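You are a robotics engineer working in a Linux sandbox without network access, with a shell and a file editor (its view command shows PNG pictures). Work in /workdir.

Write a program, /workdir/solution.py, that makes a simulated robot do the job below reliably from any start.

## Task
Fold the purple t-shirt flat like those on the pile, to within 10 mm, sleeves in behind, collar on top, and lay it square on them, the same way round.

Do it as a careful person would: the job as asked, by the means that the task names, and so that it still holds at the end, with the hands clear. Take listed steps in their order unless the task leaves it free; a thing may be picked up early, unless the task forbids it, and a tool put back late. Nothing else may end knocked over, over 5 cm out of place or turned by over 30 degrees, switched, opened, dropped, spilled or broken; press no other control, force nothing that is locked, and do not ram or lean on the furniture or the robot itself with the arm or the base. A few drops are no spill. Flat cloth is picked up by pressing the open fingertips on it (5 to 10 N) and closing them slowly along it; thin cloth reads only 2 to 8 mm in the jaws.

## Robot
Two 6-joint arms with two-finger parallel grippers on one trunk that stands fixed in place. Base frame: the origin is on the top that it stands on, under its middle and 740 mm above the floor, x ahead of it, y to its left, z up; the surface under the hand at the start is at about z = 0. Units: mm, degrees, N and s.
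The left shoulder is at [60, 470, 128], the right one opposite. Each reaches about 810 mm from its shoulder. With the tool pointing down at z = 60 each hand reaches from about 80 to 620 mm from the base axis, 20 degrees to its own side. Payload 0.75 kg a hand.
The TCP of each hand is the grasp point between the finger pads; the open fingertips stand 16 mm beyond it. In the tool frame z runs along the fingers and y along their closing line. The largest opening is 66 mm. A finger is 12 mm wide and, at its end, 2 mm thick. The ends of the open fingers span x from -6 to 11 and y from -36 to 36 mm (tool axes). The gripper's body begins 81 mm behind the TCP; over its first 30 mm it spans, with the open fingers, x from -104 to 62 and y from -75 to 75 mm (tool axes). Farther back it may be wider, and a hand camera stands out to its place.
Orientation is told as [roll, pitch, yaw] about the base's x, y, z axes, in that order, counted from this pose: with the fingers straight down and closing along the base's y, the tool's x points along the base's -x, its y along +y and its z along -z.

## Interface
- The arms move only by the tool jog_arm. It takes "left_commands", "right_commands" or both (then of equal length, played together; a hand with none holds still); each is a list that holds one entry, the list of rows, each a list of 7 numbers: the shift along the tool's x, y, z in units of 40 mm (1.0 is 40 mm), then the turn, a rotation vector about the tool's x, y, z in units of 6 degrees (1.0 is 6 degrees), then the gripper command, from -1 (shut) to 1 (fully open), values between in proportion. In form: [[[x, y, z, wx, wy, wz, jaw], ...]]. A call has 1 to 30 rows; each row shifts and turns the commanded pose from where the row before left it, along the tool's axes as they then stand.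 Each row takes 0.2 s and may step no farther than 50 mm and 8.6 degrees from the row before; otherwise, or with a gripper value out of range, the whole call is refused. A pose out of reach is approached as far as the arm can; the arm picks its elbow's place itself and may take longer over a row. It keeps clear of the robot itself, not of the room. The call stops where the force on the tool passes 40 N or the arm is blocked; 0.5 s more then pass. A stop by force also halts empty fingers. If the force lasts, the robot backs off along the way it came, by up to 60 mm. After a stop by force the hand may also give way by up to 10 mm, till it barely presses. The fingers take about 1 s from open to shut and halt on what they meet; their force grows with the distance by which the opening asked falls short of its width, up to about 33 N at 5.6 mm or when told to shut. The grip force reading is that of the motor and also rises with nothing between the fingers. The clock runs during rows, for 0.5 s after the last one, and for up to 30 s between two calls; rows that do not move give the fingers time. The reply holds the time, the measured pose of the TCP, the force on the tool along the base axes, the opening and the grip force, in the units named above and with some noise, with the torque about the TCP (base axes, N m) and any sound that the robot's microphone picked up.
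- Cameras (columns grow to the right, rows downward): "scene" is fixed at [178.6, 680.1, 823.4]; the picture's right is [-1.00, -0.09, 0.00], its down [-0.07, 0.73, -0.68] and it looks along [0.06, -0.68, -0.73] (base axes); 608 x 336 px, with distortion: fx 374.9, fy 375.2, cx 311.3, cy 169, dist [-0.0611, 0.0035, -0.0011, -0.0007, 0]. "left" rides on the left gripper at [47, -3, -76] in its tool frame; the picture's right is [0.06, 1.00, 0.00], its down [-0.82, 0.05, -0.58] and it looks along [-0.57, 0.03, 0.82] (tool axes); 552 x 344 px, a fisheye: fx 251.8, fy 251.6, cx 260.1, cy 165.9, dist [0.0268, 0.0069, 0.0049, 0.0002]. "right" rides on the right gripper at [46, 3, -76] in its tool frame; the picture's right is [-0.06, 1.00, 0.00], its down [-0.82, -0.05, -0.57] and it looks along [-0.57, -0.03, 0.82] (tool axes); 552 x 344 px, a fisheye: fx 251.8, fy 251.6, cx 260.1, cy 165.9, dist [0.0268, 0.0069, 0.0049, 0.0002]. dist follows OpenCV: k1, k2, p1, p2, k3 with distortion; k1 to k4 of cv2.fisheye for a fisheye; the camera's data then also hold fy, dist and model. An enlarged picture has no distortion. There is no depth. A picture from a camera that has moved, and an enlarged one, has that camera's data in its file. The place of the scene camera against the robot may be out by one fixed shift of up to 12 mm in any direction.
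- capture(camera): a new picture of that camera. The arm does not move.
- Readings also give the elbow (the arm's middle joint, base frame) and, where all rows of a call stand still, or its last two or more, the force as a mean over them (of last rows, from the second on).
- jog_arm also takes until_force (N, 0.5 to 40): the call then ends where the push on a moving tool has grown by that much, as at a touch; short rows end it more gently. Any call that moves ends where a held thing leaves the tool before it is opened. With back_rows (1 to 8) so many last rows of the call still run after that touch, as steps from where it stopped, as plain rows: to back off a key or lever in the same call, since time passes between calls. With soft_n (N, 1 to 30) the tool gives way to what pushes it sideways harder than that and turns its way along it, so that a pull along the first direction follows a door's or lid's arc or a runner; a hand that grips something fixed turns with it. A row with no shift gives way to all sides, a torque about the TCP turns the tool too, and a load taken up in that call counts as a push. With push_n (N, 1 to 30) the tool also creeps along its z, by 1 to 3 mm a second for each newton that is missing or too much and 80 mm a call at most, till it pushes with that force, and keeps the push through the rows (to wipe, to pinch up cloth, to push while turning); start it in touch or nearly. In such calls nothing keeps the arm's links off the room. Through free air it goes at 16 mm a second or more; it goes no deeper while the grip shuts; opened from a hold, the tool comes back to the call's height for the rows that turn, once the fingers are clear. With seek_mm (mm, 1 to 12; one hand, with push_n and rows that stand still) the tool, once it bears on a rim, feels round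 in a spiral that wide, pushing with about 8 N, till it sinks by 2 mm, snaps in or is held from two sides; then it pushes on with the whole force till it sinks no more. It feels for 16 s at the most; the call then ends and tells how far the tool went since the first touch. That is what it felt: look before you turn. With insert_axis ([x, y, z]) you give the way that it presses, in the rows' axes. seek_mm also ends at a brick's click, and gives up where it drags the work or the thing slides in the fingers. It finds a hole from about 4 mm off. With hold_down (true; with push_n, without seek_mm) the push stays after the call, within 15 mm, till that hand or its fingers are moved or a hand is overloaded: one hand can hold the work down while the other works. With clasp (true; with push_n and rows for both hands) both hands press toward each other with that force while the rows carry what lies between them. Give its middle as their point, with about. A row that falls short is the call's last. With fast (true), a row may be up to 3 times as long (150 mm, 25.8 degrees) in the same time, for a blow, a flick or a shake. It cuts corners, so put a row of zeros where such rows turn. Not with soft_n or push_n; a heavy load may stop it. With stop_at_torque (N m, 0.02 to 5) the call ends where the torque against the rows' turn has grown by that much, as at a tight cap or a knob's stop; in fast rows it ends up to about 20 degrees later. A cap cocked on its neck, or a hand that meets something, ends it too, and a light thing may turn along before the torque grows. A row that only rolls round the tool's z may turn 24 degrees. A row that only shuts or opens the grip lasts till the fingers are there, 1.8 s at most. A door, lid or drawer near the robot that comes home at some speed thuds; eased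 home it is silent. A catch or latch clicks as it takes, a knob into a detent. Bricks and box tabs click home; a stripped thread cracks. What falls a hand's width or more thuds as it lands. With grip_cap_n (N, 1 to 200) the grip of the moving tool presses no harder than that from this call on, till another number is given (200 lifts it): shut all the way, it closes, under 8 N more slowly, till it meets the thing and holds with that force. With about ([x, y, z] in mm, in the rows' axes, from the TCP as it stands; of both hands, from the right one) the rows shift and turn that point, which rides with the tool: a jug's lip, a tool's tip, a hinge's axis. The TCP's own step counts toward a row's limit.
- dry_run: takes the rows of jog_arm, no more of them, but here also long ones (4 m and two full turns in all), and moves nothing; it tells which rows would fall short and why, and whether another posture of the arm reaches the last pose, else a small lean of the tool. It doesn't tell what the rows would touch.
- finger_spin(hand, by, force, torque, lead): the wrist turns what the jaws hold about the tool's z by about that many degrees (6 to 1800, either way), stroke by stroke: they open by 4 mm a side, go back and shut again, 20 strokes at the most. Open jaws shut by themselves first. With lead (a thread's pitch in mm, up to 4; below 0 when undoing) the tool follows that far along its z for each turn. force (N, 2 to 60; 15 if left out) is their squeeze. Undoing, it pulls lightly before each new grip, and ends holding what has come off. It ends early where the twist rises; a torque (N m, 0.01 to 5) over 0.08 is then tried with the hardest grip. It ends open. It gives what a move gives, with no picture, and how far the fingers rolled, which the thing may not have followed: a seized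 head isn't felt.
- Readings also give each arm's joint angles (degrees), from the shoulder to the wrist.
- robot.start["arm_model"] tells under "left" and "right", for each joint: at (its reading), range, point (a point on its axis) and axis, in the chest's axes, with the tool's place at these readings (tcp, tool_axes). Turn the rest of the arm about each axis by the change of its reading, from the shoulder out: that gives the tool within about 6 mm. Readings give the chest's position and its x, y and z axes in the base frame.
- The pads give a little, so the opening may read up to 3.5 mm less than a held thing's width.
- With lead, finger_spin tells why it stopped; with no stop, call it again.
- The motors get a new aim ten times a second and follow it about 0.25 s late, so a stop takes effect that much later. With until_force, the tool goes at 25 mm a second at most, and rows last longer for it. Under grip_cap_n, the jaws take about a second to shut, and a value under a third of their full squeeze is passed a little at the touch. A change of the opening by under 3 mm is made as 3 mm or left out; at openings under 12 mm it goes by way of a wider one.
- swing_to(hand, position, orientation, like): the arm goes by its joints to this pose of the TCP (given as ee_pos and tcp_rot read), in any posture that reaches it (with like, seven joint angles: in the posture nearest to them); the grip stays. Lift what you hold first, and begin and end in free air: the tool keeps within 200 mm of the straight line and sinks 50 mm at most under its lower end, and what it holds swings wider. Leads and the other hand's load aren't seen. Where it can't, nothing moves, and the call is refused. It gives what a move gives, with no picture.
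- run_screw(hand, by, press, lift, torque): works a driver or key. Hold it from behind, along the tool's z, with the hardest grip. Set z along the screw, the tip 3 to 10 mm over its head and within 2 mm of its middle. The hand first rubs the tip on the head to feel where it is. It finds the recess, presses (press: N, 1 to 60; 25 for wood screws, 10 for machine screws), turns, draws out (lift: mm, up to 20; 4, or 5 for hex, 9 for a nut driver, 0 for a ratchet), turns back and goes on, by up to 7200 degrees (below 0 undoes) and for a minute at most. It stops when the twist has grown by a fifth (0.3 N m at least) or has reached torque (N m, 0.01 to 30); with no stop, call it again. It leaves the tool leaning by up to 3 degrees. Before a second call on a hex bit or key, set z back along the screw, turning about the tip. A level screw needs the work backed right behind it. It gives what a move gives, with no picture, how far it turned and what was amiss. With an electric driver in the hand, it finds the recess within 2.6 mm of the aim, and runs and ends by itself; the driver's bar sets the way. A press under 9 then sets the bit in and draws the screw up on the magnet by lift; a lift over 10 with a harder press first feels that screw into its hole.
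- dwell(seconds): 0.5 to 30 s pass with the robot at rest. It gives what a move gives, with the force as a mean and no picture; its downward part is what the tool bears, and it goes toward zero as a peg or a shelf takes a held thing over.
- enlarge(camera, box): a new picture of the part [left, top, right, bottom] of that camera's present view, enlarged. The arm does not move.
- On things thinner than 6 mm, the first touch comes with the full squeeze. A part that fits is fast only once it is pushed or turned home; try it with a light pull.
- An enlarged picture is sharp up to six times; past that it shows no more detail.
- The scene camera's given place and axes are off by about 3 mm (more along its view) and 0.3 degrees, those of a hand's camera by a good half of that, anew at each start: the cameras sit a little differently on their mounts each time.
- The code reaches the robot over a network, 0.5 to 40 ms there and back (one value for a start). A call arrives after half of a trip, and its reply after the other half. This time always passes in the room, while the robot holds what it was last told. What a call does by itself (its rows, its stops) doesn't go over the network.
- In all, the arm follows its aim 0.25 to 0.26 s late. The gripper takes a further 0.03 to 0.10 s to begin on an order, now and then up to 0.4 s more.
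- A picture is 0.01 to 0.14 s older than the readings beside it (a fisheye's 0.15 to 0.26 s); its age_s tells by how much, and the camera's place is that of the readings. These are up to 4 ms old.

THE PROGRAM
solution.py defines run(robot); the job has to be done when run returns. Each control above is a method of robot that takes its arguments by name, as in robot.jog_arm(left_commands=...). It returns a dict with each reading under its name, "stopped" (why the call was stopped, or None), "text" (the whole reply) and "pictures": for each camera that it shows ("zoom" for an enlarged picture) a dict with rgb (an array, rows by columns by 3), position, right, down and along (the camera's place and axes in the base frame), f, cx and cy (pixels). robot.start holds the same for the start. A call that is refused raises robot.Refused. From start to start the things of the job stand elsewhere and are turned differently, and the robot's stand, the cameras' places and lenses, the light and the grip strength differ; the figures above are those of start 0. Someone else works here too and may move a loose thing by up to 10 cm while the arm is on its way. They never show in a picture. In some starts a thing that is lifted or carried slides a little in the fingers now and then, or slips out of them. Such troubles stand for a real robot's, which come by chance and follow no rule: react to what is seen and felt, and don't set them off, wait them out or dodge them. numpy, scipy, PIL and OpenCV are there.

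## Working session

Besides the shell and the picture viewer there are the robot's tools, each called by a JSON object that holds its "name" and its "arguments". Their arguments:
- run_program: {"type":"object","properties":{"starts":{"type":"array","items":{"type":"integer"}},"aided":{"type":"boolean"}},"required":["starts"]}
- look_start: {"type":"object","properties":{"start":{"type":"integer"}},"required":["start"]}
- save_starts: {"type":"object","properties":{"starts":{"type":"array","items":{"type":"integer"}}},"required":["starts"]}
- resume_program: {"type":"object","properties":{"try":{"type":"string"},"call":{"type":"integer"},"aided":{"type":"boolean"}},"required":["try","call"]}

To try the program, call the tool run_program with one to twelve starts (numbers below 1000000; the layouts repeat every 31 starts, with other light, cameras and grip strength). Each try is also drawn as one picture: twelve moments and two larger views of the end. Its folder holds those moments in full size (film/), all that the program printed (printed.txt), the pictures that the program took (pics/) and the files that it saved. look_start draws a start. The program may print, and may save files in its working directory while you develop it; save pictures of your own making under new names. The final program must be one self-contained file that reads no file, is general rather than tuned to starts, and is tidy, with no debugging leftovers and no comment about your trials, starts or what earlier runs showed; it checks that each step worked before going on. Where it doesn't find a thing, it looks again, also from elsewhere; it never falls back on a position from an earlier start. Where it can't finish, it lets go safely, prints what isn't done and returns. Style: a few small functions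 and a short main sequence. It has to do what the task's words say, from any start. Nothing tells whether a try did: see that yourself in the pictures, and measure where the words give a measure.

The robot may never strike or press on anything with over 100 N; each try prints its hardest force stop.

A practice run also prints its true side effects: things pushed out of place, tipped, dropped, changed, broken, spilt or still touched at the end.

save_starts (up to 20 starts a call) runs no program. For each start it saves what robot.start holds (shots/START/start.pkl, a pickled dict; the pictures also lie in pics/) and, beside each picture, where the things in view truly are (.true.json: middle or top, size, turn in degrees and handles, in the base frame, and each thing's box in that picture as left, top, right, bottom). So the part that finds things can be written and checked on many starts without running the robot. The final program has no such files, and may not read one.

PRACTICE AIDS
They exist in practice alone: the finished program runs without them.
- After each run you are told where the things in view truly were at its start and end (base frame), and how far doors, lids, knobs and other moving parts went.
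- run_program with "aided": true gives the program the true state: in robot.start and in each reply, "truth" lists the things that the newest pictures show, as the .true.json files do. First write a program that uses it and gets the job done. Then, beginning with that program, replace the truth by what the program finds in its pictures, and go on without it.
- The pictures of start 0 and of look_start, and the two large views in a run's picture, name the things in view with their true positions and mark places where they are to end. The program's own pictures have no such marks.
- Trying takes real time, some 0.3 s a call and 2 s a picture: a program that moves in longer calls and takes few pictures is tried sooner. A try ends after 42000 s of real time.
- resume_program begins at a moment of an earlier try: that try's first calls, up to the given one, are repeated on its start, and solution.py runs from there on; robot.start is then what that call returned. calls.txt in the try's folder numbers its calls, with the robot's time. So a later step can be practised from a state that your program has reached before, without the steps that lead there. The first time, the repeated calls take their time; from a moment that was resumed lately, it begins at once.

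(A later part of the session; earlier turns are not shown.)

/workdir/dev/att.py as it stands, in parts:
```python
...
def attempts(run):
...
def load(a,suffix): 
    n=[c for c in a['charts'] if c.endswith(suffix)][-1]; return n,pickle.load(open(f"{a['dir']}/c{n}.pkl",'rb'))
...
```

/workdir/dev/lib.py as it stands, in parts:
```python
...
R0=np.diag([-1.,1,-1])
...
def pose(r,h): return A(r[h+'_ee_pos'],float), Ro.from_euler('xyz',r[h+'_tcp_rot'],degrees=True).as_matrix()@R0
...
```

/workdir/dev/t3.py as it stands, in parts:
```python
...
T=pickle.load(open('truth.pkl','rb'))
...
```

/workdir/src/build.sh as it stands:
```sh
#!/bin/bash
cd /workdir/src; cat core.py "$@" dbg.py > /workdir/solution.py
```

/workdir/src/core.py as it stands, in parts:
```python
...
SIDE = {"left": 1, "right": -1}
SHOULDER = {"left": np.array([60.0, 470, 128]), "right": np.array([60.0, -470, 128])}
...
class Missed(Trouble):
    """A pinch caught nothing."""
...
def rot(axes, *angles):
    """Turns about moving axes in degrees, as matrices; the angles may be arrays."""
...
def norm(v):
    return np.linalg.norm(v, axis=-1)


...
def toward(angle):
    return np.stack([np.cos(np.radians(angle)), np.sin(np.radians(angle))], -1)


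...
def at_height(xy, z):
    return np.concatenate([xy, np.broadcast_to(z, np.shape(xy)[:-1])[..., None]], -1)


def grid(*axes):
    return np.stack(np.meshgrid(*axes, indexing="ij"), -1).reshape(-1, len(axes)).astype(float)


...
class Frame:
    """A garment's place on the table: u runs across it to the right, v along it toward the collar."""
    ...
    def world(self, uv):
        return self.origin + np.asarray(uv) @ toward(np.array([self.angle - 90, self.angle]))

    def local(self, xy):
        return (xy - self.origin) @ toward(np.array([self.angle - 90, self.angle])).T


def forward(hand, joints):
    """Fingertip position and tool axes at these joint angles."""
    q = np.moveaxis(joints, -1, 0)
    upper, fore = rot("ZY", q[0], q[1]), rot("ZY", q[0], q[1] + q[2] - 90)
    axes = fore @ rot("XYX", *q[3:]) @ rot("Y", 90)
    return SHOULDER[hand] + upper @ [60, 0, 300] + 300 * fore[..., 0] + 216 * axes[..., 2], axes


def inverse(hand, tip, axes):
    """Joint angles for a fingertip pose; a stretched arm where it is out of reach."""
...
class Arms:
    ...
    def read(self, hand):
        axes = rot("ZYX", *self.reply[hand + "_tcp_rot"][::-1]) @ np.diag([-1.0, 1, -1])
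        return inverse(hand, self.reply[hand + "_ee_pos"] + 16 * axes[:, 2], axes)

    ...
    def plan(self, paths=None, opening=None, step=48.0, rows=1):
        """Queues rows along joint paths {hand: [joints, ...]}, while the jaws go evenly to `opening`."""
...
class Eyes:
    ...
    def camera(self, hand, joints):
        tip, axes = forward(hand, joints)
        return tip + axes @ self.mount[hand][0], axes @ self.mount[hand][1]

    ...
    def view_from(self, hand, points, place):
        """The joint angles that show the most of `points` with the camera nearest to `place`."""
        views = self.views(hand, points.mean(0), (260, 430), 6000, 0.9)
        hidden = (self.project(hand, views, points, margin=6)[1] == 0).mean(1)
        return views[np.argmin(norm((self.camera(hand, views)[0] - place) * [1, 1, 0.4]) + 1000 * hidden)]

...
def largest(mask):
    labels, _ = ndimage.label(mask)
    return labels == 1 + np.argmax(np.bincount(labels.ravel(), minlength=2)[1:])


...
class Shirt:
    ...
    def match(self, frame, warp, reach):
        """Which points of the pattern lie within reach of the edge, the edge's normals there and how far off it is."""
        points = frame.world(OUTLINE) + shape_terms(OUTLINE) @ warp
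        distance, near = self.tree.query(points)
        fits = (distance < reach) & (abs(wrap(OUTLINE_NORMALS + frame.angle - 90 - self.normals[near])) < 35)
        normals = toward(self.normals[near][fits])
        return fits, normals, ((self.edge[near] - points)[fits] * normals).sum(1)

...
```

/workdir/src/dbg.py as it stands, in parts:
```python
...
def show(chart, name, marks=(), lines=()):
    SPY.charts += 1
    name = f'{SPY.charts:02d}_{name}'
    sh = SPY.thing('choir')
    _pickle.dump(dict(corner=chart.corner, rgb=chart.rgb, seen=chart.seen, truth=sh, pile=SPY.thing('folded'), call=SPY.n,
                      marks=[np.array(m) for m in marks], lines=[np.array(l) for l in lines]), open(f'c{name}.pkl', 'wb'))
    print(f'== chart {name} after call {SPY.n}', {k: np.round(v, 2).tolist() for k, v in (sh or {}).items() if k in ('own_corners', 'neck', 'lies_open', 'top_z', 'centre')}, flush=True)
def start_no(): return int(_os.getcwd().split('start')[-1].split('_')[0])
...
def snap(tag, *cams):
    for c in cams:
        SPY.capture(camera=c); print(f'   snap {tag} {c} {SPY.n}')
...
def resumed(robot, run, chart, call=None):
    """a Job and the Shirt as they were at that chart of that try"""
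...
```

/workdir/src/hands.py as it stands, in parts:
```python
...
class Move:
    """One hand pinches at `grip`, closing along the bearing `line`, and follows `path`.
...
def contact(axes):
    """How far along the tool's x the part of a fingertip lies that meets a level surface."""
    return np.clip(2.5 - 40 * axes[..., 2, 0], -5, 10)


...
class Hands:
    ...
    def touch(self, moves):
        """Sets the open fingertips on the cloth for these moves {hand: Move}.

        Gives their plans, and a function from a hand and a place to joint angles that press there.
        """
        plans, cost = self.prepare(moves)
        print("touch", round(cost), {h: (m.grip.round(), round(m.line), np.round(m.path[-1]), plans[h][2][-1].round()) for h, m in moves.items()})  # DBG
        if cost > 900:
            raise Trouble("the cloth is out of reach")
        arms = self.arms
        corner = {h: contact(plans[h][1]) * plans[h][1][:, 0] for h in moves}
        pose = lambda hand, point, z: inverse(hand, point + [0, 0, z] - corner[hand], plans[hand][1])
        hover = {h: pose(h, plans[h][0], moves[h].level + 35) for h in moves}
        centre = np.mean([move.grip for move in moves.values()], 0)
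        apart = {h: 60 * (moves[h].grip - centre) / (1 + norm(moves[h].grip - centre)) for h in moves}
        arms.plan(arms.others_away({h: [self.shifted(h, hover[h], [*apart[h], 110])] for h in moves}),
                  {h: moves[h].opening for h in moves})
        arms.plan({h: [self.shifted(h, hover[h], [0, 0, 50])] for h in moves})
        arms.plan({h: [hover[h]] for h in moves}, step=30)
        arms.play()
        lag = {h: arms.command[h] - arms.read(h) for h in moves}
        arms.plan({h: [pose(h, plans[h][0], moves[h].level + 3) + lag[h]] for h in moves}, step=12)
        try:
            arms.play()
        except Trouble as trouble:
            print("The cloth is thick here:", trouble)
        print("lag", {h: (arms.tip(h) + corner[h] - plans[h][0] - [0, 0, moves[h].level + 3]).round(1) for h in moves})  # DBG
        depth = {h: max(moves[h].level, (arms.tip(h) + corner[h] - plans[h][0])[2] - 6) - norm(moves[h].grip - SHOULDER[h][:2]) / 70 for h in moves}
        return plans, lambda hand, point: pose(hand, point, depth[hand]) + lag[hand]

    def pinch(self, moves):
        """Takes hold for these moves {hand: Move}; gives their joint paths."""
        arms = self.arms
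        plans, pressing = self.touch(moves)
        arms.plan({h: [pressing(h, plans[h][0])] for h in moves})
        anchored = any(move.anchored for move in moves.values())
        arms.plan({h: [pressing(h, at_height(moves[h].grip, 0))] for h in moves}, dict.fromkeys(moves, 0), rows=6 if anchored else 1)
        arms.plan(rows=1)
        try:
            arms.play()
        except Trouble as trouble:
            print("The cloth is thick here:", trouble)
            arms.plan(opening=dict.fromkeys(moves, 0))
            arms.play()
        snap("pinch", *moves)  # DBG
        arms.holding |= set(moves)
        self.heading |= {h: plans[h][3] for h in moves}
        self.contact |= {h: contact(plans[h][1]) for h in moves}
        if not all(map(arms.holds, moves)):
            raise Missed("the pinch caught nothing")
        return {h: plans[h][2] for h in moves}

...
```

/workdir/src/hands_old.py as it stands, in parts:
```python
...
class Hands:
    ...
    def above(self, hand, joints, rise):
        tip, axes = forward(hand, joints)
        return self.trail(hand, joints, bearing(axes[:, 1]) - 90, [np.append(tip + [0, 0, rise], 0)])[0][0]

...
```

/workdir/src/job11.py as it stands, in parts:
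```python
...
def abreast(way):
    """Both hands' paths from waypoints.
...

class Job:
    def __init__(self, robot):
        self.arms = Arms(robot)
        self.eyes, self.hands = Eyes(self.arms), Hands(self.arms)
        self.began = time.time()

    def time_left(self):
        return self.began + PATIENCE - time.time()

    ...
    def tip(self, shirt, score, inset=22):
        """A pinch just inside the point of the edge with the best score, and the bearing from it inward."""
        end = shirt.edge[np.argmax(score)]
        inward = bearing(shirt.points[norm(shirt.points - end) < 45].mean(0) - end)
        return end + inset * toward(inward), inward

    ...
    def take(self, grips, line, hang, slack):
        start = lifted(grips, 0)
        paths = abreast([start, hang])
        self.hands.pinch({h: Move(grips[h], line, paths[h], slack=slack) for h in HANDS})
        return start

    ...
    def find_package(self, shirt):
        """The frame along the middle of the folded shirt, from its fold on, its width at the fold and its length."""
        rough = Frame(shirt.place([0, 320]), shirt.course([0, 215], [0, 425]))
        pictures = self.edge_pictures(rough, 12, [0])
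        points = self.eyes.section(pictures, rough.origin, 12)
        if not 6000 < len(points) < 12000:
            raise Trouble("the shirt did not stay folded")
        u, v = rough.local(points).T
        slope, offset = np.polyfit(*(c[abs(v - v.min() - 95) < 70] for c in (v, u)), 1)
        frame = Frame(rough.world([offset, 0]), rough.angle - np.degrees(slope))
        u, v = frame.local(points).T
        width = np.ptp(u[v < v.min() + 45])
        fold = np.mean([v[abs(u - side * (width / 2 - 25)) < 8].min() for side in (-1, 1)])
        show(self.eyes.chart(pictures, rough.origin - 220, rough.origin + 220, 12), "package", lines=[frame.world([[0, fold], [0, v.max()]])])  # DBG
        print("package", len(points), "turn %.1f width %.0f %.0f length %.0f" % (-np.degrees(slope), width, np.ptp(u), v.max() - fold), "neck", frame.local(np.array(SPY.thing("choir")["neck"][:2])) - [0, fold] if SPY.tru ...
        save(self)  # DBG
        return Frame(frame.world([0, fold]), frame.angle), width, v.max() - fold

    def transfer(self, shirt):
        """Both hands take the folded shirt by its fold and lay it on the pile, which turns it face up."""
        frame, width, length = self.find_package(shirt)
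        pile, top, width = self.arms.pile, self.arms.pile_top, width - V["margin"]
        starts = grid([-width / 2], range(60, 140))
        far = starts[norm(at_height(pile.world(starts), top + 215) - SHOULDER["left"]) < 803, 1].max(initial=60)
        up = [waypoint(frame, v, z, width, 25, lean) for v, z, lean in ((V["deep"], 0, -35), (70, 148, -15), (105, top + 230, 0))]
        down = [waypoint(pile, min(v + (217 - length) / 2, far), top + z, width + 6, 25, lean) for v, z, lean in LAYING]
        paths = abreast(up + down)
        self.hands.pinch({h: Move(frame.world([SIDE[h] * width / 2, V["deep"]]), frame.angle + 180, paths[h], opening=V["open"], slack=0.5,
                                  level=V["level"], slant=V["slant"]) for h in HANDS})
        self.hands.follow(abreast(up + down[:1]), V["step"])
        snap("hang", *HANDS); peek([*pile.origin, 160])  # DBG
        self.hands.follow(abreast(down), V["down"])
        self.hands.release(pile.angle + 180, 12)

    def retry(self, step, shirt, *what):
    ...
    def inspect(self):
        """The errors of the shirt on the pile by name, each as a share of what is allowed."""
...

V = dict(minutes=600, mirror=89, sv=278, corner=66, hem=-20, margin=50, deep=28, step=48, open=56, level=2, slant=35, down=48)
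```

View /tmp/a.png

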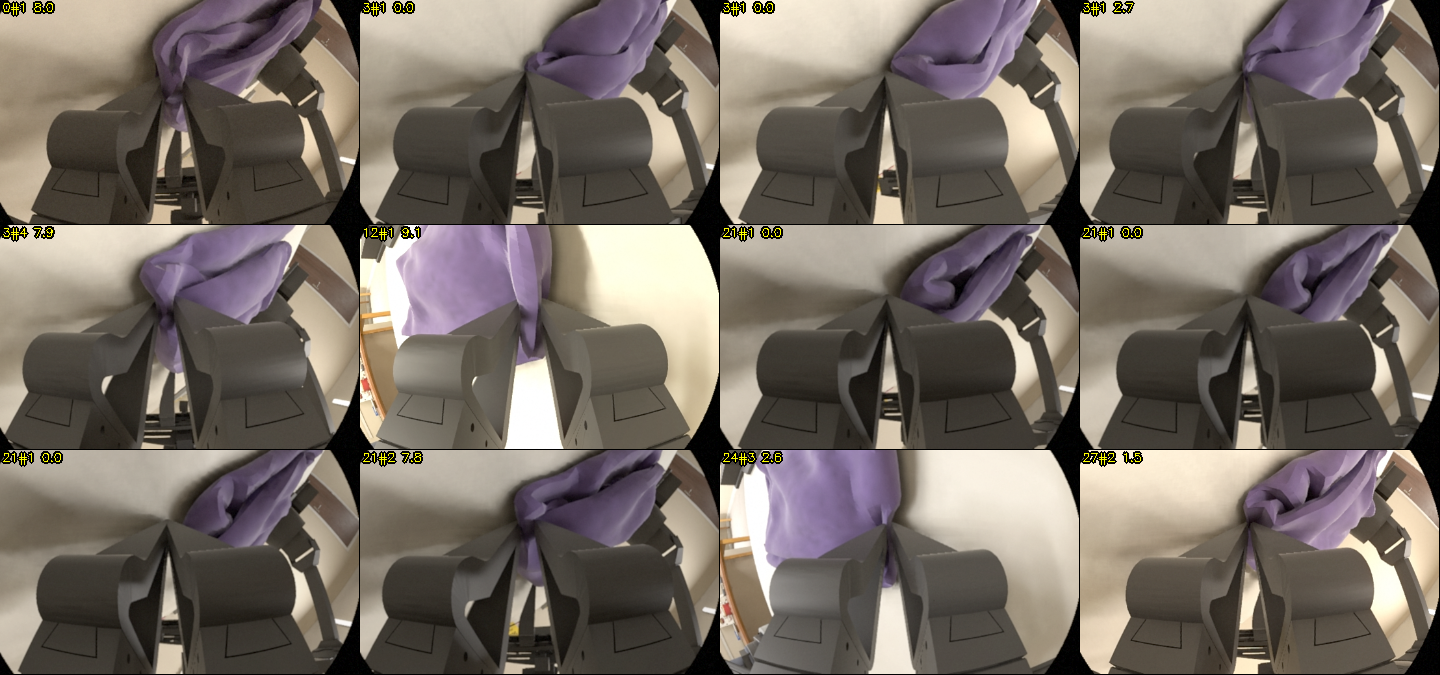

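```bash
cd /workdir/dev; cat > t10.py <<'E'
from att import *; from pk import pic
import sim; S=sim.load(); np.set_printoptions(precision=0,suppress=True)
def tool(a,hand,c):
    st=pickle.load(open(f"/workdir/shots/{a['start']}/start.pkl",'rb')); L0=st['pictures'][hand]; R0=S.rot('ZYX',*st[hand+'_tcp_rot'][::-1])@np.diag([-1.,1,-1])
    M=R0.T@np.c_[L0['right'],L0['down'],L0['along']]; R=np.c_[c['right'],c['down'],c['along']]@M.T
    t=R0.T@(np.array(L0['position'])-st[hand+'_ee_pos']); tip=np.array(c['position'])-R@t+16*R[:,2]
    d,arms,mount=pickle.load(open(sorted(glob.glob(a['dir']+'/s*.state'))[0],'rb'))
    q=S.inverse(hand,tip,R); return q,arms['offset'][hand],mount
if __name__=='__main__':
  for a in attempts('031'):
    L=a['text'].split('\n')
    for i,l in enumerate(L):
        if re.match(r'#\d+ pinch<transfer',l) and 'snap pinch right' in L[i+2]:
            n=int(l.split()[0][1:]); g=re.findall(r'gap=([\d.]+)',l)
            t=[x for x in L[:i] if x.startswith('touch')][-1]; grips=re.findall(r"\(array\(\[(.*?)\]\), (\d+)",t); s=f"{a['start']:2d}#{a['k']:<2d}"
            for k,h in enumerate(S.HANDS):
                try: im,c=pic(a['dir'],n+1+k)
                except Exception: continue
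                q,off,_=tool(a,h,c); tip,R=S.forward(h,q+off); tip=tip+S.contact(R)*R[:,0]; G=np.array(eval('['+grips[k][0]+']')); e=S.toward(float(grips[k][1]))
                d=tip[:2]-G; s+=f" | {h[0]} gap {g[k]:>4} out {d@e:4.0f} left {d@[-e[1],e[0]]:4.0f} z {tip[2]:4.0f}"
                if k: s+=f" q {q}"
            print(s)
E
python t10.py; for n in 0 1 2 12 20 3 11 14 21 24 26 27; do grep -m1 ^pile /workdir/runs/031_start$n/log.txt | python -c "
import sys,re
l=sys.stdin.read(); m=re.search(r'array\(\[(.*?)\]\), angle=(?:np.float64\()?([-\d.]+)',l); c=re.search(r\"'centre': \[(.*?)\]\",l); y=re.search(r\"'yaw': ([-\d.]+)\",l)
p=[float(x) for x in m[1].split(',')]
if c: t=[float(x) for x in c[1].split(',')]; print($n,round(p[0]-t[0],1),round(p[1]-t[1],1),round(float(m[2])-float(y[1])-90,1))"; done
```

```text
 0#1  | l gap  8.0 out    5 left    0 z    2 | r gap  8.0 out   10 left    6 z    3 q [ 59.  49.  65.  51.  47. -25.]
 0#2  | l gap  8.0 out    6 left    1 z    4 | r gap  7.7 out   12 left    6 z    1 q [ 57.  58.  43.  40.  70. 165.]
 1#1  | l gap  7.8 out    5 left   -1 z    8 | r gap  6.8 out   12 left    7 z    1 q [ 59.  45.  71.  53.  46. -30.]
 1#2  | l gap  8.8 out    5 left    0 z    5 | r gap  7.3 out    9 left    7 z   -1 q [ 60.  48.  67.  53.  51. -33.]
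 1#3  | l gap  7.5 out    4 left   -0 z    5 | r gap  7.5 out    6 left    8 z    4 q [ 60.  48.  64.  50.  46. -25.]
 2#1  | l gap  9.9 out    6 left   -3 z    6 | r gap  7.7 out    9 left    5 z    5 q [ 63.  56.  51.  43.  51. -18.]
 2#2  | l gap  7.5 out    7 left   -6 z    3 | r gap  7.7 out   15 left    4 z    2 q [ 63.  58.  48.  44.  59. -24.]
 2#3  | l gap  7.3 out    5 left   -3 z    3 | r gap  7.5 out   13 left    3 z    2 q [ 62.  57.  49.  43.  55. -21.]
 2#6  | l gap  7.9 out    6 left   -0 z    4 | r gap  6.4 out   11 left    4 z    4 q [ 61.  61.  42.  43.  60. -21.]
 3#1  | l gap  9.2 out    8 left    1 z    6 | r gap  0.0 out   13 left    2 z   -1 q [ 55.  53.  58.  51.  52. -34.]
 3#1  | l gap  8.8 out    8 left   -0 z    6 | r gap  0.0 out   22 left   -3 z   -1 q [ 56.  50.  64.  51.  47. -31.]
 3#1  | l gap 10.1 out    8 left    0 z    6 | r gap  2.7 out   12 left    1 z    0 q [ 56.  50.  63.  52.  50. -35.]
 3#2  | l gap  8.1 out    8 left    1 z    5 | r gap  4.2 out   10 left    5 z    2 q [ 55.  44.  74.  57.  46. -40.]
 3#4  | l gap  7.3 out    8 left   -1 z    6 | r gap  7.9 out    8 left    3 z    5 q [ 59.  47.  68.  52.  51. -35.]
11#2  | l gap  7.9 out    9 left    1 z    7 | r gap  1.4 out   14 left    2 z   -0 q [ 55.  51.  61.  48.  55. -34.]
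11#3  | l gap  8.3 out   11 left   -1 z    4 | r gap  4.0 out   10 left    0 z    3 q [ 58.  48.  67.  49.  42. -25.]
12#1  | l gap  9.4 out   10 left   -1 z    7 | r gap  9.1 out   17 left    6 z    8 q [ 60.  54.  50.  35.  61. 156.]
12#2  | l gap  8.4 out    9 left   -1 z    6 | r gap  8.0 out   12 left    7 z    8 q [ 58.  47.  68.  52.  50. -36.]
12#3  | l gap  8.8 out    9 left   -1 z    6 | r gap  7.0 out   10 left   10 z    9 q [ 58.  45.  72.  53.  49. -38.]
12#4  | l gap  8.0 out    4 left    1 z    6 | r gap  8.8 out   13 left    8 z    9 q [ 61.  44.  74.  53.  38. -28.]
12#5  | l gap  9.4 out    9 left   -0 z    6 | r gap  8.8 out   12 left    9 z    9 q [ 59.  48.  68.  51.  45. -31.]
14#1  | l gap  7.2 out    6 left   -0 z    7 | r gap  4.4 out   13 left    5 z    3 q [ 59.  55.  48.  35.  60. 160.]
14#2  | l gap  4.3 out    9 left   -2 z    4 | r gap  6.9 out   14 left    5 z    4 q [ 57.  46.  71.  52.  51. -34.]
14#3  | l gap  8.5 out    8 left   -1 z    7 | r gap  4.9 out    8 left    6 z    5 q [ 59.  48.  66.  51.  38. -21.]
20#1  | l gap  8.8 out    6 left   -3 z    5 | r gap  7.5 out   20 left    3 z   10 q [ 56.  52.  59.  51.  58. -33.]
20#24 | l gap  7.2 out    4 left   -2 z    5 | r gap  7.5 out   15 left    6 z   10 q [ 58.  50.  62.  51.  50. -27.]
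21#1  | l gap  6.1 out    9 left    1 z    6 | r gap  0.0 out   42 left    3 z    4 q [ 54.  49.  66.  51.  48. -37.]
21#1  | l gap  6.1 out    8 left   -1 z    6 | r gap  0.0 out   41 left    1 z    4 q [ 54.  51.  61.  49.  52. -37.]
21#1  | l gap  2.0 out    7 left    1 z    4 | r gap  0.0 out   44 left   -0 z    5 q [ 53.  52.  59.  49.  53. -38.]
21#2  | l gap  7.5 out    7 left    3 z    7 | r gap  7.8 out   11 left    8 z    8 q [ 59.  45.  73.  53.  41. -35.]
21#3  | l gap  3.7 out    9 left    0 z    5 | r gap  5.4 out   12 left   11 z    8 q [ 59.  42.  78.  55.  39. -37.]
21#4  | l gap  8.2 out    8 left    2 z    7 | r gap  0.0 out   33 left   -4 z    5 q [ 56.  50.  63.  49.  46. -31.]
21#4  | l gap  8.8 out   13 left    1 z    7 | r gap  0.0 out   34 left   -3 z    4 q [ 57.  48.  67.  50.  43. -31.]
21#4  | l gap  8.8 out   11 left    1 z    7 | r gap  0.0 out   29 left    1 z    4 q [ 58.  45.  72.  52.  38. -31.]
24#1  | l gap  8.7 out    7 left    0 z    6 | r gap  3.8 out   11 left    8 z    5 q [ 57.  55.  50.  42.  69. 157.]
24#2  | l gap  6.4 out    8 left    0 z    5 | r gap  4.9 out   14 left    4 z    2 q [ 58.  57.  45.  36.  66. 157.]
24#3  | l gap  8.1 out    6 left   -0 z    6 | r gap  2.6 out   12 left    5 z    4 q [ 57.  55.  48.  36.  65. 156.]
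26#1  | l gap  7.6 out    8 left   -2 z    3 | r gap  4.0 out   20 left   -1 z    7 q [ 58.  57.  48.  40.  57. -36.]
26#2  | l gap  9.0 out    7 left    1 z    5 | r gap  6.1 out   20 left    3 z    8 q [ 60.  48.  67.  47.  42. -26.]
26#3  | l gap  7.9 out    3 left    1 z    4 | r gap  3.6 out   11 left    5 z    6 q [ 61.  43.  76.  50.  36. -27.]
26#4  | l gap  7.6 out    6 left    0 z    3 | r gap  0.0 out   40 left   -1 z    3 q [ 56.  58.  47.  42.  58. -27.]
26#4  | l gap  6.8 out    5 left    1 z    2 | r gap  4.3 out   17 left    3 z    5 q [ 59.  56.  51.  43.  53. -24.]
27#1  | l gap  7.8 out    8 left    0 z    4 | r gap  0.0 out   38 left   -2 z   13 q [ 54.  52.  58.  53.  49. -23.]
27#1  | l gap  7.1 out    7 left   -3 z    4 | r gap  0.0 out   41 left   -6 z   13 q [ 53.  55.  53.  52.  54. -24.]
27#1  | l gap  7.1 out    6 left   -2 z    4 | r gap  0.0 out   41 left   -7 z   13 q [ 54.  56.  51.  52.  56. -24.]
27#2  | l gap  7.8 out    7 left   -0 z    4 | r gap  1.5 out   13 left    5 z   15 q [ 54.  52.  59.  55.  52. -27.]
27#4  | l gap  8.4 out    7 left   -1 z    5 | r gap  3.2 out   16 left    5 z   17 q [ 55.  45.  72.  59.  44. -29.]
0 -0.2 0.5 0.2
1 -1.2 -0.3 -0.2
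2 1.0 -0.3 -1.0
12 0.9 2.4 -0.4
20 7.1 2.3 0.3
3 -4.7 0.4 -1.0
11 -2.2 -1.9 0.5
14 -2.7 -0.4 -0.9
21 -7.2 -0.7 -0.6
24 5.8 -1.2 2.6
26 -5.3 2.7 0.1
27 0.7 3.5 0.7
```

```bash
cd /workdir/dev; cat > t11.py <<'E'
from att import *
import time
for a in attempts('031'):
    if a['start']==20 and 2<a['k']<24: continue
    t0=time.mktime(time.strptime(a['text'][:24])); m=re.findall(r'(?:ERRORS.*|END) (Sun .*2027)',a['text']); t1=time.mktime(time.strptime(m[0]))
    code=dict(heap='.',loosen='L',rope='',corners='C',shoulders='S',smooth='',hem='H',sleeve='s',corner='c',package='P',end='E',missed='m')
    print(f"{a['start']:2d}#{a['k']:<2d} {(t1-t0)/60:4.0f} min", ''.join(code[c.split('_')[1]] for c in a['charts'])[:60], a['charts'][0][:3] if a['charts'] else '')
E
python t11.py; grep -m3 -B3 "cloth is out of reach" ../runs/031_start20/log.txt | cut -c1-250 | head -8;  grep -B2 "This attempt ends" ../runs/031_start{2,3,11,27}/log.txt | cut -c9-300
```

```text
 0#1   117 min .LCLCLCCHSSSCSscscPE 01_
 0#2    45 min .LLCSscscPE 27_
 0#3   122 min .LCSCLCCCSSSCSCSCCCL 41_
 1#1    68 min .LCSSSCSscscPE 01_
 1#2   138 min .LCCLCLCLCCSSSCSscscPE 20_
 1#3    48 min .LCCHSscscPE 54_
 2#1    47 min .LCSS.scscPE 01_
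 2#2    71 min .LLLLCCHSS.scscPE 16_
 2#3    53 min .LC.SC.SscscPE 40_
 2#4    37 min .LCCSs 57_
 2#5    12 min .CSs 66_
 2#6    52 min .CSS..CCSscscPE 72_
 3#1    58 min .LCSSSscscPmPmPE 01_
 3#2    68 min .LCCHCSSSscscPE 21_
 3#3    41 min .LCSSscsc 42_
 3#4   102 min .LCC.LCLLCLLCSSSscscPE 54_
11#1    88 min .LCSSSCSS.CSscsc 01_
11#2    60 min .LLCHS.CSSscscPE 26_
11#3    97 min .LCCHCSCCSS.scscPE 48_
11#4    43 min .LCCLLCS.SC 73_
12#1    45 min .LCSscscPE 01_
12#2    55 min .LCCSSSscscPE 13_
12#3    40 min .LLCSSscscPE 31_
12#4    70 min .LCCSSSCSscscPE 47_
12#5    59 min .LCCCCHSscscPE 69_
14#1   120 min .LCLCCLCSSSCCSSscscPE 01_
14#2    95 min .LCCCCLCSCSSscscPE 34_
14#3    69 min .LCLCCSSSCSscscPE 59_
20#1    48 min .LCSSscscPE 01_
20#2    31 min .LCS..................... 15_
20#24   72 min ..............SCCSSSCSscscPE 566
20#25   47 min .LC..LCSSSC 601
21#1    69 min .LCCHCSscscPmPmPm 01_
21#2    57 min .LLCSSSCSscscPE 22_
21#3    67 min .LCCSCSscscPE 43_
21#4    65 min .LCCCSSscscPmPmPm 60_
24#1    76 min .LCLCCSSscscPE 01_
24#2    83 min .LCCHCSSSCSSscscPE 20_
24#3    68 min .LCCHSSSscscPE 47_
24#4    56 min .LCLCSSSC.C 66_
26#1    45 min .LCSscscPE 01_
26#2    65 min .LC.CCHSSscscPE 13_
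26#3    55 min .LCCSSSscscPE 33_
26#4    99 min .LCCHCSSSCCSscscPmPE 51_
27#1    46 min .LCSscscPmPmPm 01_
27#2    80 min .LLCLCSCSSSscscPE 17_
27#3    68 min .LCCSSSCSsc 41_
27#4    21 min .SSscscPE 59_
27#5    70 min .LCCSCCSSSCSS 70_
== chart 19_shoulders after call 331 {'centre': [317.0, 145.0, 7.0], 'top_z': 32.0, 'own_corners': [[525.0, 68.0, 2.0], [502.0, 261.0, 2.0], [226.0, 331.0, 1.0], [274.0, -53.0, 9.0]], 'lies_open': 0.82, 'neck': [124.0, 102.0, 2.0]}
shirt 2 [531.3 158.4] angle -173 shear -2 area 120780.0 neck 1.00 sh 1.00 1.00 hem 0.70 sides 0.70 0.92 all 0.69 sleeves 0.00 0.71 True
touch 1030 {'left': (array([260., -19.]), 180, array([345., 423., 125.,   0.,   0.,   0.,   0.]), array([-10., -11., 119.,   0.,  72.,  80.]))}
TROUBLE the cloth is out of reach
--
== chart 20_heap after call 338 {'centre': [317.0, 145.0, 7.0], 'top_z': 32.0, 'own_corners': [[525.0, 68.0, 2.0], [502.0, 261.0, 2.0], [226.0, 331.0, 1.0], [274.0, -53.0, 9.0]], 'lies_open': 0.82, 'neck': [124.0, 102.0, 2.0]}
shirt 2 [529.9 159.8] angle -173 shear -2 area 120336.0 neck 1.00 sh 1.00 1.00 hem 0.70 sides 0.70 0.92 all 0.70 sleeves 0.00 0.71 True
touch 1030 {'left': (array([258., -20.]), 178, array([345., 423., 125.,   0.,   0.,   0.,   0.]), array([-10., -11., 119.,   0.,  72.,  82.]))}
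031_start2/log.txt-profile [[122, 128, 94, 90, 84, 92, 90], [161, 156, 154, 155, 219, 225, 149]]
031_start2/log.txt-touch 1016 {'left': (array([403.,  13.]), -110, array([465., 125.,  17.,   0., -14., -24.]), array([-32.,  34.,  81., -25.,  54.,   0.]))}
031_start2/log.txt:TROUBLE This attempt ends: the cloth is out of reach

031_start2/log.txt-profile [[114, 130, 102, 84, 93, 93, 96], [159, 159, 158, 156, 223, 219, 144]]
031_start2/log.txt-touch 1011 {'left': (array([392.,  22.]), -111, array([462., 143.,  17.,   0., -14., -24.]), array([-31.,  31.,  87., -26.,  53.,   5.]))}
031_start2/log.txt:TROUBLE This attempt ends: the cloth is out of reach

031_start3/log.txt-   snap pinch right 823
031_start3/log.txt-#824 carry<flip<fold_half t=1535.7 dt=1.9 real=34 | l p=[443, 148, 106] F=[1, 0, 0] gap=4.2 | r p=[425, 69, 115] F=[1, 0, 0] gap=0.0 stopped in row 4 (right hand): the held thing left the tool; the commanded pose is now the measured one
031_start3/log.txt:TROUBLE This attempt ends: stopped in row 4 (right hand): the held thing left the tool; the commanded pose is now the measured one

031_start11/log.txt-#389 carry<flip<fold_half t=705.3 dt=3.1 real=69 | l p=[165, 271, 42] F=[-2, 0, 1] gap=2.9 | r p=[143, 175, 53] F=[0, 2, 2] gap=0.7
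031_start11/log.txt-   off {'left': [-3.0, 1.0, -2.0], 'right': [0.0, -1.0, 4.0]}
031_start11/log.txt:TROUBLE This attempt ends: the cloth is not in the jaws

031_start27/log.txt-== chart 16_missed after call 251 {'centre': [212.0, 215.0, 14.0], 'top_z': 55.0, 'own_corners': [[119.0, 221.0, 6.0], [140.0, 261.0, 22.0], [219.0, 248.0, 9.0], [199.0, 180.0, 16.0]], 'lies_open': 0.26, 'neck': [91.0, 214.0, 4.0]}
031_start27/log.txt-shirt 3 [505.9 128.9] angle 164 shear 3 area 36068.0 neck 0.63 sh 0.33 0.00 hem 0.00 sides 0.00 0.00 all 0.08 sleeves 0.00 0.00 False
031_start27/log.txt:TROUBLE This attempt ends: the cloth could not be pinched

031_start27/log.txt-shirt 2 [481.   79.9] angle 168 shear 3 area 110448.0 neck 0.60 sh 0.00 1.00 hem 0.66 sides 0.00 1.00 all 0.46 sleeves 0.00 0.65 False
031_start27/log.txt-profile [[63, 65, 69, 78, 145, 147, 95], [154, 154, 159, 170, 216, 219, 120]]
031_start27/log.txt:TROUBLE This attempt ends: a side did not stay folded
```

```bash
cd /workdir/src; cp job11.py job12.py; cp hands.py hands11.py; cp core.py core11.py; python - <<'E'
s=open('hands.py').read()
old=s[s.index("        depth = {h: max("):s.index("    def pinch(self")]
new='''        reached = {h: (arms.tip(h) + corner[h] - plans[h][0])[2] for h in moves}
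        depth = {h: max(moves[h].level, reached[h] - 6) - norm(moves[h].grip - SHOULDER[h][:2]) / 70 for h in moves}
        self.lift = {h: (0, 0) for h in moves}
        for h in moves:
            if moves[h].slant and V["light"].get(h):
                self.lift[h] = max(reached[h], moves[h].level + 3) + np.array(V["light"][h]) - depth[h]
        return plans, lambda hand, point: pose(hand, point, depth[hand]) + lag[hand]

'''
s=s.replace(old,new)
s=s.replace("arms.plan({h: [pressing(h, plans[h][0])] for h in moves})","arms.plan({h: [pressing(h, plans[h][0] + [0, 0, self.lift[h][0]])] for h in moves})")
s=s.replace("pressing(h, at_height(moves[h].grip, 0))]","pressing(h, at_height(moves[h].grip, self.lift[h][1]))]")
s=s.replace("""        snap("pinch", *moves)  # DBG
""","""        snap("pinch", *moves)  # DBG
        print("   out", {h: Frame(moves[h].grip, moves[h].line).local((arms.tip(h) + contact(plans[h][1]) * plans[h][1][:, 0])[:2]).round() for h in moves})  # DBG
""")
open('hands.py','w').write(s)
s=open('job12.py').read()
old=s[s.index("    def transfer(self"):s.index("        pile, top, width = ")]
new='''    def fold_end(self, hand, frame, width):
        """The end of the folded shirt's fold on that hand's side, as its own camera finds it from above."""
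        side, corner = SIDE[hand], frame.world([SIDE[hand] * width / 2, 0])
        view = self.eyes.view_from(hand, at_height(corner + grid(*[(-55, 0, 55)] * 2), 12), np.append(corner, 290))
        chart = self.eyes.chart(self.eyes.take(hand, [view]), corner - 80, corner + 80, 12)
        show(chart, "end" + hand[0], lines=[frame.world([[-width / 2, 60], [-width / 2, 0], [width / 2, 0], [width / 2, 60]])])  # DBG
        u, v = frame.local(chart.xy[largest(ndimage.binary_opening(chart.cloth))]).T
        edge = (side * u)[v < 45].max(initial=0)
        found = np.array([side * edge, v[abs(side * u - edge + 25) < 8].min(initial=99)])
        print("fold end", hand, found - [side * width / 2, 0], "camera", self.eyes.camera(hand, view)[0] - [*corner, 0])  # DBG
        if norm(frame.world(found) - corner) > 40:
            raise Missed("the fold was not seen")
        return found

    def transfer(self, shirt):
        """Both hands take the folded shirt by its fold and lay it on the pile, which turns it face up."""
        frame, width, length = self.find_package(shirt)
        ends = {"left": np.array([width / 2, 0]), "right": self.fold_end("right", frame, width)}
'''
s=s.replace(old,new)
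s=s.replace("""Move(frame.world([SIDE[h] * width / 2, V["deep"]]), frame""","""Move(frame.world(ends[h] + [-SIDE[h] * V["margin"] / 2, V["deep"] + V["more"] * (h == "right")]), frame""")
s=s.replace("down=48)","down=48, more=6, light=dict(right=(2, -2)))")
s=s.replace("corner=66","corner=68").replace("margin=50","margin=46")
open('job12.py','w').write(s)
E
cat x8.py; grep -n "== chart.*package" ../runs/031_start{21,27,3,24}/log.txt | cut -c1-80 | head -20; grep -B12 -m1 "== chart.*package" ../runs/031_start21/log.txt | cut -c1-120;  ls ../runs/031_start21/s*.state | head -20 | tr '\n' ' '
```

```text
def job(robot):
    print(V)
    j, shirt = resumed(robot, "025", "15", 203)
    j.retry(j.transfer, shirt)
    print("ERRORS", {k: round(float(v), 2) for k, v in j.inspect().items()})
../runs/031_start21/log.txt:305:== chart 16_package after call 263 {'centre': [2
../runs/031_start21/log.txt:325:== chart 18_package after call 282 {'centre': [2
../runs/031_start21/log.txt:345:== chart 20_package after call 301 {'centre': [2
../runs/031_start21/log.txt:713:== chart 41_package after call 584 {'centre': [2
../runs/031_start21/log.txt:1081:== chart 58_package after call 866 {'centre': [
../runs/031_start21/log.txt:1463:== chart 76_package after call 1158 {'centre': 
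../runs/031_start21/log.txt:1486:== chart 78_package after call 1181 {'centre': 
../runs/031_start21/log.txt:1506:== chart 80_package after call 1200 {'centre': 
../runs/031_start27/log.txt:218:== chart 11_package after call 197 {'centre': [2
../runs/031_start27/log.txt:239:== chart 13_package after call 217 {'centre': [2
../runs/031_start27/log.txt:260:== chart 15_package after call 237 {'centre': [2
../runs/031_start27/log.txt:665:== chart 39_package after call 560 {'centre': [2
../runs/031_start27/log.txt:1196:== chart 68_package after call 976 {'centre': [
../runs/031_start3/log.txt:290:== chart 15_package after call 254 {'centre': [25
../runs/031_start3/log.txt:310:== chart 17_package after call 273 {'centre': [24
../runs/031_start3/log.txt:331:== chart 19_package after call 293 {'centre': [23
../runs/031_start3/log.txt:748:== chart 40_package after call 620 {'centre': [23
../runs/031_start3/log.txt:1524:== chart 85_package after call 1224 {'centre': [
../runs/031_start24/log.txt:333:== chart 18_package after call 286 {'centre': [2
../runs/031_start24/log.txt:836:== chart 45_package after call 683 {'centre': [2
   snap held right 245
#246 rise<release<flip<fold_half t=462.1 dt=2.0 real=35 | l p=[162, 273, 154] F=[-1, 0, -3] gap=30.3 | r p=[122, 197, 14
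#247 take<edge_pictures<find_pile_again<fold t=466.1 dt=4.0 real=3 | l p=[297, 523, 295] F=[-2, 0, -3] gap=30.3 | r p=[8
#249 take<edge_pictures<find_pile_again<fold t=472.1 dt=6.0 real=4 | r p=[263, -123, 391] F=[-1, -5, -4] gap=66.0
#251 take<edge_pictures<find_pile_again<fold t=473.8 dt=1.7 real=1 | r p=[118, -27, 369] F=[1, -7, -5] gap=66.0
#253 take<edge_pictures<find_pile_again<fold t=476.8 dt=3.0 real=2 | r p=[-163, -184, 363] F=[-4, 1, 2] gap=66.0
pile Frame(origin=array([  66.6, -206.8]), angle=np.float64(3.856630658370648)) [59.1 63.1 63. ] {'name': 'folded purple
#255 take<edge_pictures<find_package<transfer t=483.6 dt=6.8 real=4 | l p=[265, 314, 282] F=[-2, 2, -4] gap=59.5 | r p=[
#256 take<edge_pictures<find_package<transfer t=485.9 dt=2.3 real=1 | l p=[234, 274, 281] F=[-2, 3, -4] gap=66.0 | r p=[
#258 take<edge_pictures<find_package<transfer t=487.6 dt=1.7 real=1 | l p=[165, 141, 211] F=[-2, 5, -2] gap=66.0
#260 take<edge_pictures<find_package<transfer t=491.0 dt=3.4 real=2 | l p=[290, 169, 203] F=[3, -3, 2] gap=66.0
#262 take<edge_pictures<find_package<transfer t=492.7 dt=1.7 real=1 | l p=[141, 241, 242] F=[2, -2, 2] gap=66.0
== chart 16_package after call 263 {'centre': [244.0, 202.0, 15.0], 'top_z': 42.0, 'own_corners': [[167.0, 213.0, 5.0], 
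../runs/031_start21/s1016.state ../runs/031_start21/s1036.state ../runs/031_start21/s1046.state ../runs/031_start21/s1063.state ../runs/031_start21/s1075.state ../runs/031_start21/s1086.state ../runs/031_start21/s1097.state ../runs/031_start21/s1108.state ../runs/031_start21/s1120.state ../runs/031_start21/s1150.state ../runs/031_start21/s1158.state ../runs/031_start21/s1172.state ../runs/031_start21/s1181.state ../runs/031_start21/s1192.state ../runs/031_start21/s1200.state ../runs/031_start21/s1211.state ../runs/031_start21/s123.state ../runs/031_start21/s140.state ../runs/031_start21/s164.state ../runs/031_start21/s181.state 
```

```bash
cd /workdir/src; for n in 21 27 3 24 26; do ls ../runs/031_start$n/s*.state | sed 's/.*\/s//; s/.state//' | sort -n | awk -v p=$(grep -m1 "== chart.*package" ../runs/031_start$n/log.txt | awk '{print $6}') '$1<=p{a=b;b=$1} END{print a,b}'; done; cat > x8.py <<'E'


def job(robot):
    V.update()
    print(V)
    j, shirt = resumed(robot, "031", *{21: ("15", 254), 27: ("10", 189), 3: ("14", 246), 24: ("17", 278), 26: ("10", 192)}[start_no()])
    j.retry(j.transfer, shirt)
    print("ERRORS", {k: round(float(v), 2) for k, v in j.inspect().items()})
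E
./build.sh hands.py job12.py x8.py; cat ../dev/dry.py
```

```text
254 263
189 197
246 254
278 286
192 200
"""dry.py START RUN CHART: run the resumed experiment on the kinematic stand-in"""
import sys,os,pickle,glob,numpy as np,sim,lib
from lib import A,Ro,R0,SH
n,run,ch=int(sys.argv[1]),sys.argv[2],sys.argv[3]
os.system(f'rm -rf /tmp/m_start{n}'); os.makedirs(f'/tmp/m_start{n}'); os.chdir(f'/tmp/m_start{n}')
os.environ['FLAT']='1'; S=sim.load(); m=sim.Sim(n,S); m.shapes=m.clip(*eval(os.environ.get("CLIP","-92,92")))
c=pickle.load(open(glob.glob(f'/workdir/runs/{run}_start{n}/c{ch}_*.pkl')[0],'rb')); d,a,_=pickle.load(open(f"/workdir/runs/{run}_start{n}/s{os.environ.get('CALL',c['call'])}.state",'rb'))
for h in SH:
    t,R=S.forward(h,a['command'][h]); m.P[h]=[t-16*R[:,2],R]; m.d[h]=a['offset'][h]
m.start=dict(m.jog_arm(),truth=m.start['truth']); m.start['pictures']=m.r['pictures']; S.run(m)
```

```bash
cd /workdir/dev; for a in "21 15 254" "27 10 189" "3 14 246"; do set -- $a; CALL=$3 CLIP=-92,92,205 python dry.py $1 031 $2; grep -vE "^#|snap|chart" /tmp/m_start$1/log.txt | cut -c1-200; done
```

```text
Sun Jan  3 07:47:03 2027
{'minutes': 600, 'mirror': 89, 'sv': 278, 'corner': 68, 'hem': -20, 'margin': 46, 'deep': 28, 'step': 48, 'open': 56, 'level': 2, 'slant': 35, 'down': 48, 'more': 6, 'light': {'right': (2, -2)}}
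package 9374 turn -1.9 width 181 183 length 222 neck [-68.2 139.9]
fold end right [-0.9 -8. ] camera [  7.7  13.8 277.9]
touch 92 {'left': (array([303., 248.]), 340, array([ -21., -142.,   84.,   24.,   37.,  -23.]), array([ -93.,   46.,   46.,  -16.,   72., -124.])), 'right': (array([258., 120.]), 340, array([ -12., -2
lag {'left': array([-0.1, -0. ,  0.1]), 'right': array([-0.1, -0. , -0. ])}
   out {'left': array([-0.,  0.]), 'right': array([-0., -0.])}
   off {'left': [-3.0, 1.0, 2.0], 'right': [-3.0, -2.0, -0.0]}
   off {'left': [-1.0, 0.0, 15.0], 'right': [-1.0, 1.0, 1.0]}
JUDGE no print 7336
ERRORS {'front': inf}
END Sun Jan  3 07:47:05 2027
Sun Jan  3 07:47:05 2027
{'minutes': 600, 'mirror': 89, 'sv': 278, 'corner': 68, 'hem': -20, 'margin': 46, 'deep': 28, 'step': 48, 'open': 56, 'level': 2, 'slant': 35, 'down': 48, 'more': 6, 'light': {'right': (2, -2)}}
package 9387 turn -3.0 width 182 182 length 223 neck [-81.9  52.2]
fold end right [-0.1 -3.5] camera [  7.7  13.9 277.9]
touch 57 {'left': (array([305., 250.]), 341, array([ 103., -177.,   82.,   38.,   41.,  -12.]), array([-91.,  42.,  57.,  21.,  50., -29.])), 'right': (array([257., 123.]), 341, array([ 149., -312.,  
lag {'left': array([-0., -0.,  0.]), 'right': array([-0.,  0.,  0.])}
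   out {'left': array([-0., -0.]), 'right': array([-0., -0.])}
   off {'left': [-2.0, 1.0, 4.0], 'right': [-2.0, -2.0, 3.0]}
   off {'left': [1.0, 1.0, 17.0], 'right': [2.0, 1.0, 1.0]}
JUDGE no print 8380
ERRORS {'front': inf}
END Sun Jan  3 07:47:08 2027
Sun Jan  3 07:47:08 2027
{'minutes': 600, 'mirror': 89, 'sv': 278, 'corner': 68, 'hem': -20, 'margin': 46, 'deep': 28, 'step': 48, 'open': 56, 'level': 2, 'slant': 35, 'down': 48, 'more': 6, 'light': {'right': (2, -2)}}
package 9069 turn 0.5 width 178 178 length 219 neck [-13.   47.6]
fold end right [-3.3 -8.6] camera [  7.7  13.9 277.9]
touch 61 {'left': (array([300., 249.]), 341, array([ 204., -156.,   81.,  -14.,   16.,  -40.]), array([ -80.,   34.,   76.,   17.,   29., -149.])), 'right': (array([259., 121.]), 341, array([ 129., -2
lag {'left': array([0. , 0.1, 0.1]), 'right': array([ 0., -0.,  0.])}
   out {'left': array([-0.,  0.]), 'right': array([-0.,  0.])}
   off {'left': [-0.0, 3.0, 18.0], 'right': [-3.0, -0.0, 1.0]}
   off {'left': [-2.0, 0.0, 15.0], 'right': [-1.0, 3.0, 1.0]}
JUDGE no print 7627
ERRORS {'front': inf}
END Sun Jan  3 07:47:11 2027
```

```bash
cd /workdir/src; python - <<'E'
s=open('job12.py').read()
old=s[s.index("        u, v = frame.local(points).T\n        width ="):s.index("        show(self.eyes.chart(pictures, rough.origin - 220")]
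s=s.replace(old,'''        right, left = (fold_end(frame.local(points), side) for side in (-1, 1))
        u, v = frame.local(points).T
        width, fold = left[0] - right[0], (left[1] + right[1]) / 2
''')
s=s.replace("        return Frame(frame.world([0, fold]), frame.angle), width, v.max() - fold","        return Frame(frame.world([0, fold]), frame.angle), width, v.max() - fold, self.disagreement(frame, right)")
old=s[s.index("    def fold_end(self"):s.index("        pile, top, width = ")]
new='''    def disagreement(self, frame, end):
        """How far from `end` the right hand's own camera finds that end of the fold."""
        corner = frame.world(end)
        view = self.eyes.view_from("right", at_height(corner + grid(*[(-55, 0, 55)] * 2), 12), np.append(corner, 290))
        chart = self.eyes.chart(self.eyes.take("right", [view]), corner - 80, corner + 80, 12)
        show(chart, "endr", lines=[frame.world(end + [[0, 60], [0, 0], [60, 0]])])  # DBG
        points = chart.xy[largest(ndimage.binary_opening(chart.cloth))]
        shift = frame.world(fold_end(frame.local(points), -1)) - corner if len(points) > 500 else np.full(2, np.inf)
        print("disagreement", shift, "ends", end)  # DBG
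        if norm(shift) > 35:
            raise Missed("the hands do not agree where the fold is")
        return shift

    def transfer(self, shirt):
        """Both hands take the folded shirt by its fold and lay it on the pile, which turns it face up."""
        frame, width, length, shift = self.find_package(shirt)
'''
s=s.replace(old,new)
s=s.replace("""Move(frame.world(ends[h] + [-SIDE[h] * V["margin"] / 2, V["deep"] + V["more"] * (h == "right")]), frame""","""Move(grips[h], frame""")
s=s.replace("        paths = abreast(up + down)\n","""        paths = abreast(up + down)
        grips = {"left": frame.world([width / 2, V["deep"]]), "right": frame.world([-width / 2, V["deep"] + V["more"]]) + shift}
""")
s=s.replace('''class Job:''','''def fold_end(points, side):
    """Where its fold ends on that side, from the points (u, v) of a folded shirt."""
    u, v = points.T
    edge = side * (side * u)[v < v.min() + 45].max()
    return np.array([edge, v[abs(u - edge + side * 25) < 8].min(initial=v.max())])


class Job:''')
open('job12.py','w').write(s)
E
./build.sh hands.py job12.py x8.py; cd ../dev; for a in "21 15 254" "3 14 246"; do set -- $a; CALL=$3 CLIP=-92,92,205 python dry.py $1 031 $2; grep -vE "^#|snap|chart" /tmp/m_start$1/log.txt | cut -c1-200 | sed -n 3,6p; done
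```

```text
package 9374 turn -1.9 width 181 183 length 222 neck [-68.2 139.8]
disagreement [ 6.3 -3.2] ends [ -90.  -108.1]
touch 92 {'left': (array([302., 248.]), 340, array([ -21., -142.,   84.,   24.,   37.,  -23.]), array([ -93.,   46.,   46.,  -16.,   72., -124.])), 'right': (array([257., 120.]), 340, array([ -12., -2
lag {'left': array([0. , 0. , 0.1]), 'right': array([-0.,  0., -0.])}
package 9069 turn 0.5 width 178 178 length 219 neck [-13.   47.6]
disagreement [ 6.6 -5.6] ends [ -89.  -113.3]
touch 61 {'left': (array([300., 249.]), 341, array([ 204., -156.,   81.,  -14.,   16.,  -40.]), array([ -80.,   34.,   76.,   17.,   29., -149.])), 'right': (array([258., 121.]), 341, array([ 129., -2
lag {'left': array([0. , 0.1, 0.1]), 'right': array([-0.1, -0.1,  0. ])}
```

{"name": "resume_program", "arguments": {"try": "031_start21", "call": 254, "aided": true}}

```text
start 21: the program ran to its end; ended at 551 s after 40 calls; force stops 0; side effects: none; picture: runs/032_start21/film.png
truly, at the start (base frame, mm): purple choir t-shirt middle [146.0, 87.0, 30.0], its own corners (two of the hem, then the upper outer ends) [[109.0, 84.0, 2.0], [95.0, 141.0, 2.0], [92.0, 99.0, 23.0], [177.0, 101.0, 1.0]], the middle of its top edge [151.0, 159.0, 3.0], 21% lying open; music book middle [507.0, -453.0, 24.0], turned -1.0 degrees; music book middle [508.0, -453.0, 8.0], turned -1.0 degrees; folded purple t-shirt middle [75.0, -206.0, 52.0], turned -86.0 degrees; stock box middle [580.0, 450.0, 28.0], turned -95.0 degrees
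truly, at the end (base frame, mm): purple choir t-shirt middle [72.0, -207.0, 76.0], its own corners (two of the hem, then the upper outer ends) [[163.0, -109.0, 71.0], [128.0, -215.0, 66.0], [92.0, -163.0, 72.0], [118.0, -241.0, 80.0]], the middle of its top edge [195.0, -200.0, 52.0], 30% lying open; folded purple t-shirt middle [75.0, -206.0, 52.0], turned -86.0 degrees; folded purple t-shirt middle [75.0, -203.0, 31.0], turned -85.0 degrees; folded purple t-shirt middle [82.0, -210.0, 10.0], turned -88.0 degrees; stock box middle [580.0, 450.0, 28.0], turned -95.0 degrees; pencil middle [595.0, 630.0, 3.0], turned -60.0 degrees
```

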